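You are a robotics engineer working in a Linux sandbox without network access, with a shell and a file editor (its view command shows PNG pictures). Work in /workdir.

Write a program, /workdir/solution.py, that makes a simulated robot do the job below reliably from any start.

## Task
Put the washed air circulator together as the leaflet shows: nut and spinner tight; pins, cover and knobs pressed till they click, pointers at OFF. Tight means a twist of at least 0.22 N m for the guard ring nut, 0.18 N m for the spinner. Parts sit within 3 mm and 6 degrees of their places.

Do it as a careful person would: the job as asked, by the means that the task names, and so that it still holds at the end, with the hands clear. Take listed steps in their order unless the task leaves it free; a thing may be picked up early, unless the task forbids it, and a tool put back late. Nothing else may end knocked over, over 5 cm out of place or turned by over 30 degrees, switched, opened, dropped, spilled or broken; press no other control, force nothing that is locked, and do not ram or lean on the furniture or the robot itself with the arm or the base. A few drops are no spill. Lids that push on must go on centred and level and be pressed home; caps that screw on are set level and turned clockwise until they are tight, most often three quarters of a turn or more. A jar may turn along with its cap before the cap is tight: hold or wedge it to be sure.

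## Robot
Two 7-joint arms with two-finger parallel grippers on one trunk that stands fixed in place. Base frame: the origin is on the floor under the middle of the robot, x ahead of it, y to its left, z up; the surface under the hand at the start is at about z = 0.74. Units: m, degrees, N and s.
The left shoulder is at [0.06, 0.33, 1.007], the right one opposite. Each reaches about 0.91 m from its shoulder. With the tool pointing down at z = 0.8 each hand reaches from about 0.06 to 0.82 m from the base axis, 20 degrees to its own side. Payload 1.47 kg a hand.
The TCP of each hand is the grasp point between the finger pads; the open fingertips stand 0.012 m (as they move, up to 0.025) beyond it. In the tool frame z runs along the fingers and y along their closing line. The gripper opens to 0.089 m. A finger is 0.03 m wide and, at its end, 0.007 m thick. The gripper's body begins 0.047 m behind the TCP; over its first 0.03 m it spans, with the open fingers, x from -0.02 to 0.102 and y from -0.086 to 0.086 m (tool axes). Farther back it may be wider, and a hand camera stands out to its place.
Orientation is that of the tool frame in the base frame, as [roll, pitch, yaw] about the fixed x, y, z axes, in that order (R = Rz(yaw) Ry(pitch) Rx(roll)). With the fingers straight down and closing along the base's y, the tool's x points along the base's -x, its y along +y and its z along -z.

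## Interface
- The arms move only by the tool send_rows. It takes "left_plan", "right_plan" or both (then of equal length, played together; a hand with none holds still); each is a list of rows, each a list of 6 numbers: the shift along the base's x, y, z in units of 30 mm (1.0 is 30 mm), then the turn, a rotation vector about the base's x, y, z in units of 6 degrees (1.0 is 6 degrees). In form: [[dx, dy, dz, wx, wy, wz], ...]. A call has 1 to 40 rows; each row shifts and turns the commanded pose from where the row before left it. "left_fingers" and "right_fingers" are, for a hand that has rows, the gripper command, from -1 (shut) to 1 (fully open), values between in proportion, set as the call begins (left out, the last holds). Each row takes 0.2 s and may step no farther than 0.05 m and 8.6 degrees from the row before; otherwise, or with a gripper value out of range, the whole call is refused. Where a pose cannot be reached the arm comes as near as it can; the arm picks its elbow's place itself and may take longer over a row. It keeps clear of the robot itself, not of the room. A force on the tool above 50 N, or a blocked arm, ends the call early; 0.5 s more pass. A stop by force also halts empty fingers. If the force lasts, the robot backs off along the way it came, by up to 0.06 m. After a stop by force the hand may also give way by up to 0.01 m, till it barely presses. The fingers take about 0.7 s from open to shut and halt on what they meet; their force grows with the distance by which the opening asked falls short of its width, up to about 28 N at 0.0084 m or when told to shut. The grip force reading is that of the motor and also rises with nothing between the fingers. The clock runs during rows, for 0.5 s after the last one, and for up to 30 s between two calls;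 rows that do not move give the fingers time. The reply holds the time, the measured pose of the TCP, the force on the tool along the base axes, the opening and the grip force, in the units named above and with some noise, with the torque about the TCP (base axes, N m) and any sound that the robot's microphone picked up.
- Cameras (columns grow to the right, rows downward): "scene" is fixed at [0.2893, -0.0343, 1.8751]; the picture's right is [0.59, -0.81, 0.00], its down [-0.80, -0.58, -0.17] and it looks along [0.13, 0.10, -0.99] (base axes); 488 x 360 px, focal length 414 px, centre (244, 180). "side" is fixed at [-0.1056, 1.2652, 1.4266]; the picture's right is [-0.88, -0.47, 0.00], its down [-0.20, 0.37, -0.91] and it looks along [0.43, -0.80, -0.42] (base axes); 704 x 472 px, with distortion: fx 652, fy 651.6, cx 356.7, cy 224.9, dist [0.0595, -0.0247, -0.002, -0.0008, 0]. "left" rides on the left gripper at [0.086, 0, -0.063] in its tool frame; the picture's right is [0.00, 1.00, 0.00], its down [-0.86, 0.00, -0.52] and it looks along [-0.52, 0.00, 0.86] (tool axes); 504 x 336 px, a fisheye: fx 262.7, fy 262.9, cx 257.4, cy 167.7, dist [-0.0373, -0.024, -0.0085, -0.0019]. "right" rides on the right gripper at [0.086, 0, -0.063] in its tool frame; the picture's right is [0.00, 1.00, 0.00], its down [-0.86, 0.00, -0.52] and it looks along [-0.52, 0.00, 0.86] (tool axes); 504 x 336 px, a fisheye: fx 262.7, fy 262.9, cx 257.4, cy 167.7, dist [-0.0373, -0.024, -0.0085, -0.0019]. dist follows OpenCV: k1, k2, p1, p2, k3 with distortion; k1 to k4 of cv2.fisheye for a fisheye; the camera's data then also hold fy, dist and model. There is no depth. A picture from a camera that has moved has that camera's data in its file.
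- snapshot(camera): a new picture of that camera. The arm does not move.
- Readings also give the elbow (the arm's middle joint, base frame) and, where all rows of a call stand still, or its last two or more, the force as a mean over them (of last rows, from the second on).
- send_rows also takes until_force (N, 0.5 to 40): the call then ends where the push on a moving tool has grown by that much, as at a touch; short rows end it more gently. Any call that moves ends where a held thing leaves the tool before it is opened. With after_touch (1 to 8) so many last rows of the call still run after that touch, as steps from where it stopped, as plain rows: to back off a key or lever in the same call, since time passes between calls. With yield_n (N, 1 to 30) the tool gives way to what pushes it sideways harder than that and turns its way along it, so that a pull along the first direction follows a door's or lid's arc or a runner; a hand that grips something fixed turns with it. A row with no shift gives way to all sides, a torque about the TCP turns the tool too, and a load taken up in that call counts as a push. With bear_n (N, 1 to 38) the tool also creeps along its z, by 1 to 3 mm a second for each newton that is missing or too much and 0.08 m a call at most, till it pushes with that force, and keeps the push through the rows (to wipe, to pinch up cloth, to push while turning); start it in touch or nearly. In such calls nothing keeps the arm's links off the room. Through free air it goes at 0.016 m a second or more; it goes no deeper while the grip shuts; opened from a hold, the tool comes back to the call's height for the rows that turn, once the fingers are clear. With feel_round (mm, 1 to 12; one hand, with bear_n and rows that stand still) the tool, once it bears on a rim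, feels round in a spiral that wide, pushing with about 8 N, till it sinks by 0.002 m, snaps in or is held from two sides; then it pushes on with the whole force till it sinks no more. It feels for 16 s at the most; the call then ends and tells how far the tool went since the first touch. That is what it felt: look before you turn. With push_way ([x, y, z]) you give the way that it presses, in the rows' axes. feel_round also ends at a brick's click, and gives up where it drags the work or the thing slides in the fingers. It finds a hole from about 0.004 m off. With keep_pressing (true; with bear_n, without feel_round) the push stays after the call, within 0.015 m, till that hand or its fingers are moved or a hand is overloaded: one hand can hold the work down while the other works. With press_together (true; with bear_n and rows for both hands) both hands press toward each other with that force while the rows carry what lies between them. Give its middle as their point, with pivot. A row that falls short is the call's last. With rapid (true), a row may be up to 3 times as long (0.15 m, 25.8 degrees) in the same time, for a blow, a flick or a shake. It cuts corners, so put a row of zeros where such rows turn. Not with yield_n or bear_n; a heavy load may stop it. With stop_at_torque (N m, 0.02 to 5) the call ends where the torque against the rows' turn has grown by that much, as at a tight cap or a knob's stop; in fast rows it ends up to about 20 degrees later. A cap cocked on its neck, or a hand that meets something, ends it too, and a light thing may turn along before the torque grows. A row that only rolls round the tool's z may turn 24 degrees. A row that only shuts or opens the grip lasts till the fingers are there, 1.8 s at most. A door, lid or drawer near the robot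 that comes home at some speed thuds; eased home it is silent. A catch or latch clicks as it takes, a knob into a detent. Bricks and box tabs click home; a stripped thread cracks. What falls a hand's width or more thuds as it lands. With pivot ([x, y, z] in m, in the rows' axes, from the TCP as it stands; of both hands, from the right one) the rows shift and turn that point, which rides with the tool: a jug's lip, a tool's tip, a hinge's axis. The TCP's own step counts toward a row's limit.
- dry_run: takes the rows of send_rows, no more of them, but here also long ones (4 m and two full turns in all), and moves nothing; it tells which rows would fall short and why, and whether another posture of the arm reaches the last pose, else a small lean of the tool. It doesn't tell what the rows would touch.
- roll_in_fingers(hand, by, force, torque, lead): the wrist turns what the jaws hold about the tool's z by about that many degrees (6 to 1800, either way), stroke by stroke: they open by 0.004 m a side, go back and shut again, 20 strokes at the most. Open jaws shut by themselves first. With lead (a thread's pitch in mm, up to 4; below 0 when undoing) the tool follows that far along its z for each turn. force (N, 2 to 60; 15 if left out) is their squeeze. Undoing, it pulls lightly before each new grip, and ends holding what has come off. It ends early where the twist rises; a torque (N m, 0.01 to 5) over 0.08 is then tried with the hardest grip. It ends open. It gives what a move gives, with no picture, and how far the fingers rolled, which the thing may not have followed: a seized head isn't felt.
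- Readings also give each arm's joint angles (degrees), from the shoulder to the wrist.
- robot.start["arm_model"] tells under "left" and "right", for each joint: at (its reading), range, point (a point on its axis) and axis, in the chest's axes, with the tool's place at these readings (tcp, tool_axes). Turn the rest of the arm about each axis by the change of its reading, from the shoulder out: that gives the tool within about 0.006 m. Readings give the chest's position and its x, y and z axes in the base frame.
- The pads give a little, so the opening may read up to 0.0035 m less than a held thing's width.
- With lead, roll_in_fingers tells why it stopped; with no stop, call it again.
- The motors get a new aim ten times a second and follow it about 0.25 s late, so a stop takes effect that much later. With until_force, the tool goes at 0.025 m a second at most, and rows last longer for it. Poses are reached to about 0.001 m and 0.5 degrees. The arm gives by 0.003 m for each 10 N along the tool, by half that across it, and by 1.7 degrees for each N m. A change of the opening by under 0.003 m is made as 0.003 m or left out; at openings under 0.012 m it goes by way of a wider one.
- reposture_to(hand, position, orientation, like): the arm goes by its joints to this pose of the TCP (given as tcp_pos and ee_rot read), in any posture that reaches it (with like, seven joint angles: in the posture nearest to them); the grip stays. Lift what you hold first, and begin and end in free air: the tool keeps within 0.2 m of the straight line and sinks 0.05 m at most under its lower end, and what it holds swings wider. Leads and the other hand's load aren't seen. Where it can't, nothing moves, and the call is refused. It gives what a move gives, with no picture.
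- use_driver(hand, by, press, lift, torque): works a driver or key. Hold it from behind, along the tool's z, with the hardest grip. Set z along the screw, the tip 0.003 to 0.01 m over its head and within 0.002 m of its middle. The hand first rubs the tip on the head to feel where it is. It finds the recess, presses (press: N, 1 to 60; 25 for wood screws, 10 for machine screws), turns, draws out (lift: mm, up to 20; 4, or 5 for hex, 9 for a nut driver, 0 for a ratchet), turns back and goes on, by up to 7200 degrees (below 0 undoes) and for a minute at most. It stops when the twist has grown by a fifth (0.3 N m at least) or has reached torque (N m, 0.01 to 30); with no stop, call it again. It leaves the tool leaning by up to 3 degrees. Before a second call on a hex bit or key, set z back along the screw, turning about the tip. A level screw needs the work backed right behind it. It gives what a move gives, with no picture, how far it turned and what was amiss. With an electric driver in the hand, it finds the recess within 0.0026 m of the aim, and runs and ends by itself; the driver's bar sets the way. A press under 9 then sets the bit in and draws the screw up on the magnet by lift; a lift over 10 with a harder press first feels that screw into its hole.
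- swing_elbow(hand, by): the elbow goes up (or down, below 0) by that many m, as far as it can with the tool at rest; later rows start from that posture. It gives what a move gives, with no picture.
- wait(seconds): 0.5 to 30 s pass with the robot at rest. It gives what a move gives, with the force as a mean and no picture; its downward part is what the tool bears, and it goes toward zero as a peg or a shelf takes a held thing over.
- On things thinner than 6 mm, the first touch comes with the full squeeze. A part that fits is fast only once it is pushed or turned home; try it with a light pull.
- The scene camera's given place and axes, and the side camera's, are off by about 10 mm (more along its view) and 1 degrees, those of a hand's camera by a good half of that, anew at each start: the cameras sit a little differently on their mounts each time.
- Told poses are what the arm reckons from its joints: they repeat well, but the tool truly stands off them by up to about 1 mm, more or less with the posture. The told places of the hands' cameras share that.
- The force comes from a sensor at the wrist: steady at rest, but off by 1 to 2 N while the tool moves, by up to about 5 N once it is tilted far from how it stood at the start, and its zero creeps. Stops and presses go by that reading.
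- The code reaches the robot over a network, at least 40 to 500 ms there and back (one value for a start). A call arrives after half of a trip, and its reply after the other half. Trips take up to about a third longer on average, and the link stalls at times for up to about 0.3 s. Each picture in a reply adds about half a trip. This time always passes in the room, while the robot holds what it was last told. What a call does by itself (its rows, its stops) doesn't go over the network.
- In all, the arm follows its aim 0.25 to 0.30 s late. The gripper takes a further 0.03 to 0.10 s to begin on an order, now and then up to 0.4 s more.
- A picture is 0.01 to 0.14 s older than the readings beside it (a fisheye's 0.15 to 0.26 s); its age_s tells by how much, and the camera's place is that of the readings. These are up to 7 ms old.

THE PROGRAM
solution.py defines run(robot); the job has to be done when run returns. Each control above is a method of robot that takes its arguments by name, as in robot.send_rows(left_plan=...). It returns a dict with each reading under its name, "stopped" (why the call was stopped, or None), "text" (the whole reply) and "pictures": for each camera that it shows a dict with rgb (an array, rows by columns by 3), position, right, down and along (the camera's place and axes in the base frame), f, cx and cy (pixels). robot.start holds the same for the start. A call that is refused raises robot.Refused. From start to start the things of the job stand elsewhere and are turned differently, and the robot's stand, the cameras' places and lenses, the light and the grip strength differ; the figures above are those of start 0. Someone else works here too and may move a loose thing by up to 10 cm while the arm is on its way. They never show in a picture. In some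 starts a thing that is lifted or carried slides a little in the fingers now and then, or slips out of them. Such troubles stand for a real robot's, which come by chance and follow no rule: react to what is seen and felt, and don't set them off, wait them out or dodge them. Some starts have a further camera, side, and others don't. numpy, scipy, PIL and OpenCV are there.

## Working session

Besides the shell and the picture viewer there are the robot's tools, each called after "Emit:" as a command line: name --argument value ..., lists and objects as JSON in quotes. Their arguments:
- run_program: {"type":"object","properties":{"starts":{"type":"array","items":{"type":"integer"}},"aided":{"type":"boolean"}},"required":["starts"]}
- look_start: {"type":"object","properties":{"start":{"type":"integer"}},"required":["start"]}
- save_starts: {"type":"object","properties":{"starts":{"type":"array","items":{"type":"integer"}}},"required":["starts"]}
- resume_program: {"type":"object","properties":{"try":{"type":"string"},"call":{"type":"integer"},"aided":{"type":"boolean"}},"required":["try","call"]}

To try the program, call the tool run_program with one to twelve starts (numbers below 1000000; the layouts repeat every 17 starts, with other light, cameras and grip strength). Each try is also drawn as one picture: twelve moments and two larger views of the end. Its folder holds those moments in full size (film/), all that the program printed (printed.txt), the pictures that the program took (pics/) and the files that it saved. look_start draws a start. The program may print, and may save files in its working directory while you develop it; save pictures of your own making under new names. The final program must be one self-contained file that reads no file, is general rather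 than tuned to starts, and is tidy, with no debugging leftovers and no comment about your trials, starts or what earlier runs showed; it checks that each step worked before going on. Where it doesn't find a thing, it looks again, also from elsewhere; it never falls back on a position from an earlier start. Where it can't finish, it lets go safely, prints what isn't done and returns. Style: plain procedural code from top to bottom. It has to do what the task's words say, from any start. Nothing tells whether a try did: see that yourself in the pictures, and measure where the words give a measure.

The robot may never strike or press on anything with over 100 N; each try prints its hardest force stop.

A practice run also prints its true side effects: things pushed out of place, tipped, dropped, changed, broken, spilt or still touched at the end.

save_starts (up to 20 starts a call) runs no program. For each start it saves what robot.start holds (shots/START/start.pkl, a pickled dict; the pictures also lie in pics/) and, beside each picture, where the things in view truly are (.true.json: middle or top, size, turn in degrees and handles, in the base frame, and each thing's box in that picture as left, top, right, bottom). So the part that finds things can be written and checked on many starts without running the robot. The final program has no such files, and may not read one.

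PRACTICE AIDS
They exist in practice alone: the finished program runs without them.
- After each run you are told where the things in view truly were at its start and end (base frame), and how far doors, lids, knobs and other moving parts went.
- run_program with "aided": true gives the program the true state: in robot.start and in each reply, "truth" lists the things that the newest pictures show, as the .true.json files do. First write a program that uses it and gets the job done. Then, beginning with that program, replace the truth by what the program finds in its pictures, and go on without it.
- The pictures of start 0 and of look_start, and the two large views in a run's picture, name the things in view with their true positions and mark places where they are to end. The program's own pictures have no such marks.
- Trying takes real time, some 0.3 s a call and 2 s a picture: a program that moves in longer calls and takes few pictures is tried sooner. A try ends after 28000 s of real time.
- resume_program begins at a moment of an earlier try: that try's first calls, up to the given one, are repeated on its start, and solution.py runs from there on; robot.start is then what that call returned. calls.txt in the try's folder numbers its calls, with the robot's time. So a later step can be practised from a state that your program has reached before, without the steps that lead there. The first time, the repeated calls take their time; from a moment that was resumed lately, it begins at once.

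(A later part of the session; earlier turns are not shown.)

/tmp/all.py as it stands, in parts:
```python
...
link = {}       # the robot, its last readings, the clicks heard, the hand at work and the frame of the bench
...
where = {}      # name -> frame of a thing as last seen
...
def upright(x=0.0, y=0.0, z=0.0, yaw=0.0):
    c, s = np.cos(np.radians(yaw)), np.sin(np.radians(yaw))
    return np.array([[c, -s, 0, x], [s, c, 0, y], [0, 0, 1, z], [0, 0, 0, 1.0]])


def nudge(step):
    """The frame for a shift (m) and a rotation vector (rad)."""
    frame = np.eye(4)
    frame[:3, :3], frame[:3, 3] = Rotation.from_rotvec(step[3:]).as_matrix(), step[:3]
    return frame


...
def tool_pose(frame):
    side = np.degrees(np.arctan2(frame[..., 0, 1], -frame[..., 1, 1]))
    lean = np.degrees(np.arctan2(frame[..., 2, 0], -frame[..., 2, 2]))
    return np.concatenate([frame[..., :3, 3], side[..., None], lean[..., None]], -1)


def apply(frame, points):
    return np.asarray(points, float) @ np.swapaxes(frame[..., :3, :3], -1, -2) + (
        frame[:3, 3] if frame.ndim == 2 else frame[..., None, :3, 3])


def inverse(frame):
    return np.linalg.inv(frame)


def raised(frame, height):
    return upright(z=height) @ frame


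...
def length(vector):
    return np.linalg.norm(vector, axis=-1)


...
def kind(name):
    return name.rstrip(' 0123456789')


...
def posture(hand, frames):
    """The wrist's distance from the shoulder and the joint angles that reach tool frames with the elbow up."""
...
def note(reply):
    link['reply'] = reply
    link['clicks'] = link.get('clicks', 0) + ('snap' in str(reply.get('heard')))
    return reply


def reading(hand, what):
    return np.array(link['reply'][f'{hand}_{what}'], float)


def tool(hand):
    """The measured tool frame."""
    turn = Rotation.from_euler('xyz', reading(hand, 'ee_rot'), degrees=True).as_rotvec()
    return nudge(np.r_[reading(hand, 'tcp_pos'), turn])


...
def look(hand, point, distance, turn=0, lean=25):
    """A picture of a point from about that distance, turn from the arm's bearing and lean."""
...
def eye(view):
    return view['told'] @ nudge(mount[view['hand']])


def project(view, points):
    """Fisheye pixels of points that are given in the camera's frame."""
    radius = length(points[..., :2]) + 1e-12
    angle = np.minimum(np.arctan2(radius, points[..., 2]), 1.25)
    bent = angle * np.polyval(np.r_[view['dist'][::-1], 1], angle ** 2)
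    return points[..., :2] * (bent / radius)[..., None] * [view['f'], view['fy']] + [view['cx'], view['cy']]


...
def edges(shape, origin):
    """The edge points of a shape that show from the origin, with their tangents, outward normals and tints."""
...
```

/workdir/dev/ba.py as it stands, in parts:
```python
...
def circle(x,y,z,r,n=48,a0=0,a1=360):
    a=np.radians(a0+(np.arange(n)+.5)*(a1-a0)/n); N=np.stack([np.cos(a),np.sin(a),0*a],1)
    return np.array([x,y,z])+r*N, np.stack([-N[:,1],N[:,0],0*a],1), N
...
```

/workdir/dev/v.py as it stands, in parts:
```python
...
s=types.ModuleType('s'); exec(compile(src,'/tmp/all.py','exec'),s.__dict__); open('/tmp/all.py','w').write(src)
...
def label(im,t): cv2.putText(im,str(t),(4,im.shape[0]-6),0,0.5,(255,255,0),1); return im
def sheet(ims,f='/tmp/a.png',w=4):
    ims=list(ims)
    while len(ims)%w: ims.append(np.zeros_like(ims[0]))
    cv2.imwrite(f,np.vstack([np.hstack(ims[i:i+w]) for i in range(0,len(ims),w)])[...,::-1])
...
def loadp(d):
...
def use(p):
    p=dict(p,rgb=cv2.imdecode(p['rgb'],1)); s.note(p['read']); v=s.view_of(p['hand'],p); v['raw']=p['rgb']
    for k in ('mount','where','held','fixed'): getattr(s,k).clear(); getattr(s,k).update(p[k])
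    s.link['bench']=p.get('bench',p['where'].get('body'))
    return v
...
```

```bash
cd /workdir && awk '/> fit_pin pin 2/{f=1} f{print}' runs/023_start15/log.txt | grep "err \[\|grip (\|fingers': -1.0" | grep -v "fit tray\|pin 3 err" | cut -c1-165 | head -40;  awk '/> fit_pin pin 3/{f=1} f{print}' runs/023_start1/log.txt | grep "err \[\|grip (\|fingers': -1.0\|! fit" | grep -v "fit tray\|fit pin mo" | cut -c1-165 | sed -n 13,50p
```

```text
1176.9 #674      pin 2 err [ 1.7 -0.3  3.7] true [0.491, -0.266, 0.754] yaw -11.0/5 tilt 105/90
1176.9 #674       grip (0.4912 -0.2664 0.7800 s5 l0) (0.014, np.float64(0.003)) crowd 0.4644127566882232 strain 0.01310864011402675
1203.7 #689      . send r 1 {'right_fingers': -1.0} (0.4938 -0.2656 0.7840 s4 l0) F [0.53, -0.11, 4.36] Tz -0.01 o 0.0 q3 -15 q7 -0 ey -0.295  
1232.2 #706      pin 2 err [1.8 0.  2.5] true [0.494, -0.264, 0.754] yaw 66.0/-10 tilt 104/93
1232.2 #706       grip (0.4913 -0.2658 0.7830 s4 l0) (np.float64(0.016729567653265387), np.float64(-0.0015)) crowd 0.0 strain 0.018208681296527474
1261.0 #723      . send r 1 {'right_fingers': -1.0} (0.4922 -0.2658 0.7841 s4 l0) F [0.3, 0.17, 2.44] Tz 0.0 o 0.0 q3 -13 q7 1 ey -0.298  
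1285.7 #740      pin 2 err [0.8 0.1 2.9] true [0.499, -0.309, 0.751] yaw 162.0/74 tilt 91/90
1285.7 #740       grip (0.4913 -0.3067 0.7805 s-16 l0) (np.float64(0.02605153415469494), np.float64(-0.0015)) crowd 0.3370908537379173 strain 0.02211964958216276
1312.0 #758      . send r 1 {'right_fingers': -1.0} (0.4931 -0.3079 0.7850 s-17 l0) F [-0.26, -1.77, 6.18] Tz -0.03 o 0.0 q3 -0 q7 20 ey -0.324  
1339.2 #775      pin 2 err [1.  0.1 2.7] true [0.499, -0.316, 0.751] yaw 160.0/72 tilt 91/89
1339.2 #775       grip (0.4878 -0.3122 0.7805 s-18 l0) (np.float64(0.026053084014929173), np.float64(-0.0015)) crowd 0.32202711717772264 strain 0.00872255695120919
1365.7 #791      . send r 1 {'right_fingers': -1.0} (0.4908 -0.3136 0.7851 s-18 l0) F [0.0, -1.76, 5.06] Tz -0.04 o 0.0 q3 -12 q7 18 ey -0.313  
1390.8 #808      pin 2 err [ 0.9 -0.3  3.5] true [0.501, -0.322, 0.751] yaw 154.0/71 tilt 91/91
1390.8 #808       grip (0.5003 -0.3269 0.7811 s71 l0) (0.014, np.float64(-0.0015)) crowd 0.23263084187343502 strain 0.022497605042946053
1417.8 #825      . send r 1 {'right_fingers': -1.0} (0.5006 -0.3266 0.7817 s71 l-0) F [0.44, -0.29, 0.81] Tz 0.0 o 0.0 q3 -9 q7 -73 ey -0.318  
1443.7 #842      pin 2 err [ 1.3 -0.6  2.4] true [0.497, -0.261, 0.753] yaw 78.0/-10 tilt 103/93
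1443.7 #842       grip (0.4918 -0.2604 0.7819 s-10 l0) (0.014, np.float64(-0.0015)) crowd 0.08413602697603088 strain 0.025172422385786285
1471.2 #858      . send r 1 {'right_fingers': -1.0} (0.4931 -0.2610 0.7838 s-11 l0) F [0.43, -0.41, 2.98] Tz -0.01 o 0.0 q3 -16 q7 15 ey -0.293  
1496.5 #875      pin 2 err [1.4 0.  4. ] true [0.498, -0.262, 0.753] yaw 70.0/-18 tilt 102/95
1496.5 #875       grip (0.4924 -0.2597 0.7832 s-18 l0) (0.014, np.float64(-0.0015)) crowd 0.22595904979501816 strain 0.0049872016070317835
1524.3 #891      . send r 1 {'right_fingers': -1.0} (0.4931 -0.2592 0.7839 s-18 l0) F [0.8, -0.22, 2.22] Tz -0.01 o 0.0 q3 -8 q7 26 ey -0.301  
1749.8 #1012      pin 3 err [-0.3  0.2  1.7] true [0.456, -0.285, 0.751] yaw 32.0/-59 tilt 91/95
1749.8 #1012       grip (0.4556 -0.2847 0.7822 s-59 l44) (0.014, np.float64(-0.0015)) crowd 0.6125662847837184 strain 1.2277105767459338
1779.4 #1029      . send r 1 {'right_fingers': -1.0} (0.4565 -0.2845 0.7848 s-59 l45) F [-0.4, 1.48, 3.51] Tz -0.02 o 0.0 q3 4 q7 146 ey -0.288  
1779.4 #1029   ! fit_pin Setback('the fingers did not close on the pin')
1809.6 #1046      pin 3 err [-0.9  1.   1.4] true [0.458, -0.285, 0.751] yaw 32.0/-58 tilt 91/93
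1809.6 #1046       grip (0.4614 -0.2763 0.7742 s-113 l0) (np.float64(0.02686871311570993), np.float64(0.003)) crowd 1.2939602400989643 strain 0.6944444444444444
1832.0 #1058   ! fit_pin Setback('the fingers met something beside the pin')
1861.0 #1075      pin 3 err [-0.9  1.2  1.9] true [0.458, -0.285, 0.751] yaw 32.0/-58 tilt 91/94
1861.0 #1075       grip (0.4597 -0.2862 0.7830 s96 l22) (np.float64(0.017501282051081035), np.float64(-0.0015)) crowd 0.7432758469091185 strain 0.7777777777777778
1889.4 #1092      . send r 1 {'right_fingers': -1.0} (0.4606 -0.2860 0.7851 s96 l22) F [-0.76, 0.37, 1.93] Tz -0.02 o 0.0 q3 1 q7 -128 ey -0.335  
1889.4 #1092   ! fit_pin Setback('the fingers did not close on the pin')
1917.2 #1109      pin 3 err [-0.4  0.2  1.9] true [0.456, -0.285, 0.751] yaw 25.0/-64 tilt 91/92
1917.2 #1109       grip (0.4600 -0.2939 0.7789 s116 l38) (0.014, np.float64(0.003)) crowd 0.8642868874454241 strain 1.1111111111111112
1951.8 #1128      . send r 1 {'right_fingers': -1.0} (0.4599 -0.2937 0.7784 s116 l38) F [-0.37, -0.2, -0.19] Tz -0.02 o 0.0136 q3 -4 q7 -151 ey -0.350  
1992.5 #1151       pin 3 err [-1.3  0.5  1.9] true [0.665, -0.195, 0.751] yaw -78.0/-168 tilt 91/90
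1998.9 #1154     fit pin 3 moved [-1.3 -0.9  0. ] share 0.96 err [-2.6 -0.4  1.9] true [0.665, -0.195, 0.751] yaw -78.0/-168 tilt 91/90
2010.7 #1163      . send r 1 {'right_fingers': -1.0} (0.6438 -0.1995 0.7748 s12 l52) F [-1.31, 2.07, -1.48] Tz -0.27 o 0.0136 q3 -30 q7 29 ey -0.203  
2010.7 #1164       in hand [ 2.9 -0.3 39.5] err [-2.2 -0.2  1.9] true [0.665, -0.195, 0.751] yaw -79.0/-168 tilt 91/90
2017.7 #1167       in hand [ 2.9 -0.3 39.5] err [2.  1.7 1.3] true [0.466, -0.217, 0.784] yaw -62.0/-255 tilt 1/0
2023.1 #1172       in hand [ 3.2 -0.7 40. ] err [1.4 1.7 1. ] true [0.467, -0.217, 0.772] yaw -61.0/-255 tilt 2/0
2055.3 #1194      pin 3 err [-1.3  0.8  0.5] true [0.468, -0.217, 0.76] yaw -64.0/-90 tilt 0/0
2068.2 #1200     fit front guard moved [-0.4  0.7  0.1] share 0.57 err [-0.5 -0.   0.1] true [0.611, 0.09, 0.903] yaw -90.0/-90 tilt 0/0
2076.2 #1205     fit pin 3 moved [-0.5  0.1  0. ] share 1.00 err [-1.8  0.9  0.5] true [0.468, -0.217, 0.76] yaw -64.0/-90 tilt 0/0
2088.2 #1214      . send r 1 {'right_fingers': -1.0} (0.4598 -0.2162 0.7918 s0 l40) F [-1.25, 1.6, -1.22] Tz -0.14 o 0.0136 q3 103 q7 68 ey -0.117  
2088.2 #1215       in hand [-23.7  -0.6  38.6] err [-1.4  0.3 -0.5] true [0.468, -0.216, 0.761] yaw -64.0/-90 tilt 0/0
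2098.2 #1220       in hand [-23.7  -0.6  38.6] err [-0.7  0.  -0.2] true [0.669, 0.174, 0.911] yaw -19.0/-45 tilt 0/0
2134.3 #1248    . send l 1 {'left_fingers': -1.0} (0.3796 0.5008 1.0000 s25 l5) F [-0.11, -0.09, -0.92] Tz -0.01 o 0.0 q3 -1 q7 -3 ey 0.292  
2177.5 #1277     fit front guard moved [ 0.1 -0.8  0.4] share 0.50 err [-0.5 -0.8  0.4] true [0.611, 0.09, 0.903] yaw -90.0/-90 tilt 0/0
2177.5 #1277     fit front guard moved [ 0.1 -0.8  0.4] share 0.50 err [-0.5 -0.8  0.4] true [0.611, 0.09, 0.903] yaw -90.0/-90 tilt 0/0
2177.5 #1277     fit front guard moved [ 0.1 -0.8  0.5] share 0.50 err [-0.5 -0.8  0.5] true [0.611, 0.09, 0.903] yaw -90.0/-90 tilt 0/0
2177.5 #1277     fit front guard moved [-0.1 -0.8  1.4] share 0.41 err [-0.6  0.3  1.4] true [0.611, 0.09, 0.903] yaw -90.0/-98 tilt 0/0
2177.5 #1277     fit front guard moved [-0.2 -0.8  1.6] share 0.38 err [-0.7 -2.   1.6] true [0.611, 0.09, 0.903] yaw -90.0/-83 tilt 0/0
2177.5 #1277     fit front guard moved [ 0.2 -0.9  0.3] share 0.36 err [0.1 2.1 0.3] true [0.611, 0.09, 0.903] yaw -90.0/-110 tilt 0/0
2177.5 #1277     fit front guard moved [ 0.2 -0.9 -0. ] share 0.37 err [ 0.5  2.7 -0. ] true [0.611, 0.09, 0.903] yaw -90.0/-114 tilt 0/0
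2177.5 #1277     fit front guard moved [ 0.1 -0.8  0.4] share 0.50 err [-0.5 -0.8  0.4] true [0.611, 0.09, 0.903] yaw -90.0/-90 tilt 0/0
2177.5 #1277     fit front guard moved [ 0.1 -0.8  0.4] share 0.50 err [-0.5 -0.8  0.4] true [0.611, 0.09, 0.903] yaw -90.0/-90 tilt 0/0
2177.5 #1277     fit front guard moved [ 0.1 -0.8  0.5] share 0.50 err [-0.5 -0.8  0.5] true [0.611, 0.09, 0.903] yaw -90.0/-90 tilt 0/0
2177.5 #1277     fit front guard moved [-0.1 -0.8  1.4] share 0.41 err [-0.6  0.3  1.4] true [0.611, 0.09, 0.903] yaw -90.0/-98 tilt 0/0
```

```bash
cd /workdir && awk '/#740 /{f=1} f{print} /#758 /{exit}' runs/023_start15/log.txt | cut -c1-140; awk '/#674 /{f=1} f{print} /#689 /{exit}' runs/023_start15/log.txt | cut -c1-140 | tail -9; cd dev; cat > t30.py <<'EOF'
# python t30.py RUN:START call...  zoom on the pin area with sockets, rim and pins overlaid as known at the next picture
from v import *
P=loadp(sys.argv[1]); ims=[]; C=sorted(P)
for c in map(int,sys.argv[2:]):
    v=use(P[c]); n=[k for k in s.PINS if k in s.where and k not in s.fixed]; e=s.eye(v)
    F=min((s.where[k] for k in n),key=lambda F:s.length(s.project(v,s.apply(s.inverse(e),F[:3,3]))-[v['cx'],v['cy']]))
    ctr=s.project(v,s.apply(s.inverse(e),s.apply(F,s.HEAD))); k=4.0; size=620; lo=ctr-size/k/2
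    im=cv2.warpAffine(v['raw'],np.array([[k,0,-lo[0]*k],[0,k,-lo[1]*k]]),(size,size),flags=cv2.INTER_CUBIC)
    for name,G in s.where.items():
        if s.kind(name) in('socket','tray') or name in n:
            tc=s.inverse(e)@G; pts=s.edges(s.kind(name),s.inverse(tc)[:3,3])[0]
            if s.kind(name)=='tray': pts=np.array([(x,y,0.012) for x in(-0.155,-0.151) for y in np.arange(-0.15,0.15,0.003)])
            for a in s.project(v,s.apply(tc,pts)): cv2.circle(im,tuple(np.round((a-lo)*k).astype(int)),1,(255,0,255),-1)
    ims.append(label(np.ascontiguousarray(im[::-1,::-1]),c))
sheet(ims,w=min(3,len(ims)))
EOF
python t30.py 23:15 674 740 842
```

```text
1285.7 #740      pin 2 err [0.8 0.1 2.9] true [0.499, -0.309, 0.751] yaw 162.0/74 tilt 91/90
1285.7 #740      pin 3 err [ 1.4 -0.4  2.3] true [0.496, -0.264, 0.753] yaw 80.0/-10 tilt 103/95
1285.7 #740   > stand_up pin 2
1285.7 #740    choose pin 2 cost 18.46 right (0.5064 -0.2861 0.7734 s-106 l62) (0.5419 -0.2099 0.7913 s15 l-28)
1285.7 #740    > lay_out pin 2
1285.7 #740     > any_grip right pin 2
1285.7 #740       grip (0.4913 -0.3067 0.7805 s-16 l0) (np.float64(0.02605153415469494), np.float64(-0.0015)) crowd 0.3370908537379173 strai
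1291.5 #741     . send r 1 {'right_fingers': -0.32316364516452845} (0.4695 -0.3043 0.8278 s3 l22) F [0.54, -0.1, -0.03] Tz 0.01 o 0.0299 q3 
1292.4 #742     . send r 1  (0.4693 -0.3044 0.8500 s3 l22) F [0.4, -0.1, -0.1] Tz 0.0 o 0.0299 q3 -23 q7 11 ey -0.350  
1294.0 #743     . repo r 0  (0.4916 -0.3066 0.8505 s-16 l0) F [0.5, -0.4, 0.0] Tz -0.01 o 0.0299 q3 0 q7 20 ey -0.326  
1295.3 #744     . send r 3  (0.4911 -0.3072 0.8207 s-16 l-0) F [0.4, 0.1, 0.2] Tz 0.0 o 0.0299 q3 0 q7 18 ey -0.326  
1295.3 #744     > grasp right pin 2 0.02605153415469494 0.0013 0.002
1297.2 #745      . send r 4 {'until_force': 6} (0.4915 -0.3059 0.8023 s-16 l0) F [0.53, -0.13, -0.02] Tz 0.0 o 0.0299 q3 0 q7 20 ey -0.324  
1298.3 #746      . send r 2  (0.4905 -0.3066 0.8003 s-16 l0) F [0.4, 0.2, 0.2] Tz 0.0 o 0.0299 q3 0 q7 20 ey -0.325  
1299.4 #747      . send r 2  (0.4920 -0.3065 0.7983 s-16 l0) F [0.5, 0.2, 0.0] Tz 0.0 o 0.0299 q3 0 q7 20 ey -0.324  
1300.5 #748      . send r 2  (0.4913 -0.3071 0.7961 s-16 l0) F [0.3, -0.1, 0.2] Tz 0.0 o 0.0299 q3 -0 q7 19 ey -0.324  
1301.7 #749      . send r 2  (0.4912 -0.3070 0.7943 s-16 l0) F [0.7, 0.1, 0.0] Tz 0.0 o 0.0299 q3 -0 q7 19 ey -0.324  
1302.8 #750      . send r 2  (0.4911 -0.3071 0.7920 s-16 l0) F [0.5, -0.1, 0.0] Tz 0.0 o 0.0299 q3 -0 q7 19 ey -0.324  
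1303.9 #751      . send r 2  (0.4910 -0.3065 0.7900 s-16 l0) F [0.4, 0.1, 0.1] Tz -0.01 o 0.0299 q3 0 q7 20 ey -0.324  
1305.1 #752      . send r 2  (0.4915 -0.3071 0.7881 s-16 l0) F [0.3, -0.1, -0.2] Tz 0.0 o 0.0299 q3 -0 q7 19 ey -0.324  
1306.2 #753      . send r 2  (0.4910 -0.3058 0.7862 s-16 l0) F [0.4, 0.1, 0.1] Tz 0.0 o 0.0299 q3 0 q7 20 ey -0.324  
1307.3 #754      . send r 2  (0.4916 -0.3069 0.7841 s-16 l0) F [0.4, -0.1, 0.0] Tz -0.01 o 0.0299 q3 -0 q7 19 ey -0.324  
1308.4 #755      . send r 2  (0.4916 -0.3069 0.7821 s-16 l0) F [0.4, 0.2, 0.0] Tz 0.0 o 0.0299 q3 -0 q7 20 ey -0.324  
1309.5 #756      . send r 2  (0.4909 -0.3063 0.7810 s-16 l0) F [0.3, -0.1, 0.0] Tz 0.0 o 0.0299 q3 0 q7 20 ey -0.324  
1310.7 #757      . send r 2  (0.4918 -0.3070 0.7799 s-16 l0) F [0.5, -0.2, -0.1] Tz 0.0 o 0.0299 q3 -0 q7 19 ey -0.324  
1312.0 #758      . send r 1 {'right_fingers': -1.0} (0.4931 -0.3079 0.7850 s-17 l0) F [-0.26, -1.77, 6.18] Tz -0.03 o 0.0 q3 -0 q7 20 ey -0.
1194.5 #681      . send r 2  (0.4908 -0.2666 0.7934 s4 l0) F [0.2, -0.2, 0.0] Tz -0.01 o 0.018 q3 -16 q7 0 ey -0.299  
1195.6 #682      . send r 2  (0.4916 -0.2660 0.7914 s4 l0) F [0.4, -0.3, 0.0] Tz -0.01 o 0.018 q3 -16 q7 0 ey -0.298  
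1196.7 #683      . send r 2  (0.4906 -0.2666 0.7893 s4 l0) F [0.4, 0.0, 0.0] Tz 0.0 o 0.018 q3 -16 q7 -0 ey -0.297  
1197.9 #684      . send r 2  (0.4907 -0.2667 0.7873 s4 l0) F [0.5, 0.3, -0.1] Tz 0.0 o 0.018 q3 -15 q7 -0 ey -0.297  
1199.0 #685      . send r 2  (0.4915 -0.2658 0.7854 s4 l0) F [0.4, -0.1, 0.2] Tz 0.0 o 0.018 q3 -15 q7 -0 ey -0.296  
1200.1 #686      . send r 2  (0.4914 -0.2657 0.7833 s4 l0) F [0.5, 0.2, 0.2] Tz 0.0 o 0.018 q3 -15 q7 -0 ey -0.295  
1201.2 #687      . send r 2  (0.4915 -0.2675 0.7814 s4 l0) F [0.4, 0.0, 0.1] Tz -0.01 o 0.018 q3 -15 q7 -1 ey -0.295  
1202.3 #688      . send r 2  (0.4906 -0.2667 0.7803 s4 l-0) F [0.4, 0.1, 0.0] Tz -0.01 o 0.018 q3 -15 q7 -1 ey -0.295  
1203.7 #689      . send r 1 {'right_fingers': -1.0} (0.4938 -0.2656 0.7840 s4 l0) F [0.53, -0.11, 4.36] Tz -0.01 o 0.0 q3 -15 q7 -0 ey -0.29
```

View /tmp/a.png

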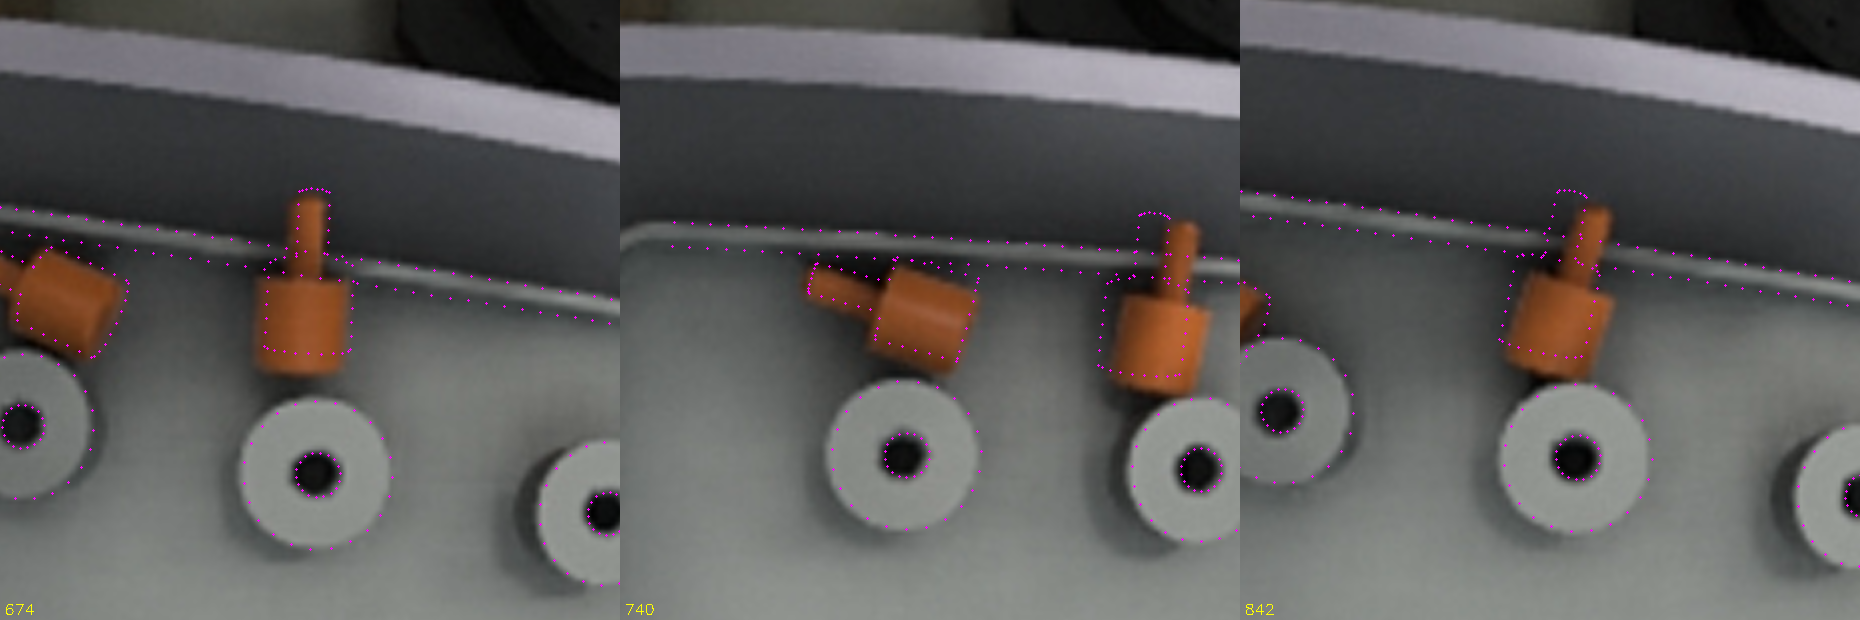

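```bash
cd /workdir/dev && cat > t31.py <<'EOF'
from v import *
P=loadp('23:0'); v=use(P[637]); st=s.link['robot'].start; M=st['arm_model']['right']; print(M)
def reckon(hand,joints):
    m=st['arm_model'][hand]; F=s.upright(*st['chest position'])
    for at,point,axis,angle in zip(m['at'],m['point'],m['axis'],joints):
        F=F@s.upright(*point)@s.nudge(np.r_[0,0,0,np.radians(angle-at)*np.array(axis)])@s.upright(*-np.array(point))
    T=s.upright(*m['tcp']); T[:3,:3]=np.array(m['tool_axes']).T
    return F@T
def ey(j,sg):
    q1,q2,q3=np.radians(j[:3]); return -0.33+np.sin(q1)*(0.293*np.sin(q2)+0.0525*np.cos(q3)*np.cos(q2))+sg*np.cos(q1)*0.0525*np.sin(q3)
E=[]
for S in (0,1,10):
  Q=loadp('23:%d'%S); st=s.link['robot'].start
  for c,p in Q.items():
    s.note(p['read']); h=p['hand']; j=s.reading(h,'joint angles'); d=reckon(h,j)-s.tool(h)
    E.append((s.length(d[:3,3]),abs(d[:3,:3]).max(),*( [ey(j,g)-s.reading(h,'elbow')[1] for g in(1,-1)] if h=='right' else (0,0))))
print(abs(np.array(E)).max(0)*1000)
P=loadp('23:0'); v=use(P[637]); st=s.link['robot'].start
goals=[]
s.travel=lambda h,g: goals.append(g); s.snap=lambda h:None; s.fingers=lambda *a:None
s.look('right',s.apply(s.where['pin 1'],s.HEAD),0.17,-40,48)
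j0=s.reading('right','joint angles'); print(s.tool_pose(goals[0]))
for h in (0,0.02,0.05):
  j1=s.posture('right',s.raised(goals[0],h))[1]; print(j0,j1)
  for t in (0.1,0.15,0.2,0.25,0.3,0.5): j=j0+t*(j1-j0); print('  ',t,'%.4f %.4f %.4f %.0f %.0f'%tuple(s.tool_pose(reckon('right',j))),'%.0f %.3f'%(j[6],ey(j,1)))
EOF
python t31.py
```

```text
{'at': [19.98, -23.54, -2.71, 127.53, -1.1, 75.99, -162.24], 'range': [[-175.0, 175.0], [-116.0, 118.0], [-175.0, 175.0], [-3.0, 181.0], [-175.0, 175.0], [-95.0, 178.0], [-175.0, 175.0]], 'point': [[0.06, -0.33, 0.0], [0.06, -0.33, 0.0], [-0.05, -0.37, 0.2686], [-0.0039, -0.3559, 0.2896], [0.3309, -0.2503, 0.2818], [0.3309, -0.2503, 0.2818], [0.4032, -0.2271, 0.1848]], 'axis': [[0.0, 0.0, 1.0], [-0.3416, 0.9398, 0.0], [-0.3753, -0.1364, 0.9168], [-0.3004, 0.9536, 0.0189], [0.924, 0.2959, -0.2422], [-0.3049, 0.9524, 0.0003], [-0.0003, 0.0003, -1.0]], 'slides': [False, False, False, False, False, False, False], 'tcp': [0.4032, -0.227, 0.035], 'tool_axes': [[-1.0, 0.0001, 0.0003], [0.0001, 1.0, 0.0003], [-0.0003, 0.0003, -1.0]]}
[ 1.24  3.21  0.76 63.74]
[ 0.21 -0.15  0.85 -7.52 66.  ]
[  6.8 -55.1  -0.3 170.1  35.3  56.1 -83.7] [104.81 -13.47   0.   171.18 -60.69  75.84 159.  ]
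   0.1 0.2673 -0.1921 0.9043 65 20 -59 -0.386
   0.15 0.2485 -0.1900 0.8894 59 12 -47 -0.398
   0.2 0.2311 -0.1910 0.8760 53 4 -35 -0.409
   0.25 0.2157 -0.1946 0.8643 48 -3 -23 -0.418
   0.3 0.2028 -0.2003 0.8542 43 -9 -11 -0.424
   0.5 0.1802 -0.2296 0.8303 28 -13 38 -0.431
[  6.8 -55.1  -0.3 170.1  35.3  56.1 -83.7] [106.09 -19.87   0.   172.03 -58.25  79.11 153.  ]
   0.1 0.2661 -0.1907 0.9062 65 20 -60 -0.387
   0.15 0.2468 -0.1881 0.8920 60 13 -48 -0.400
   0.2 0.2289 -0.1887 0.8794 55 5 -36 -0.412
   0.25 0.2129 -0.1921 0.8682 50 -2 -25 -0.422
   0.3 0.1995 -0.1977 0.8587 45 -8 -13 -0.430
   0.5 0.1756 -0.2277 0.8367 30 -14 35 -0.444
[  6.8 -55.1  -0.3 170.1  35.3  56.1 -83.7] [107.5  -28.36   0.   171.95 -56.26  84.37 147.  ]
   0.1 0.2649 -0.1890 0.9093 66 21 -61 -0.388
   0.15 0.2451 -0.1859 0.8965 62 14 -49 -0.403
   0.2 0.2267 -0.1862 0.8851 57 6 -38 -0.416
   0.25 0.2104 -0.1893 0.8750 52 -1 -26 -0.428
   0.3 0.1967 -0.1948 0.8665 47 -6 -14 -0.438
   0.5 0.1727 -0.2250 0.8482 33 -13 32 -0.461
```

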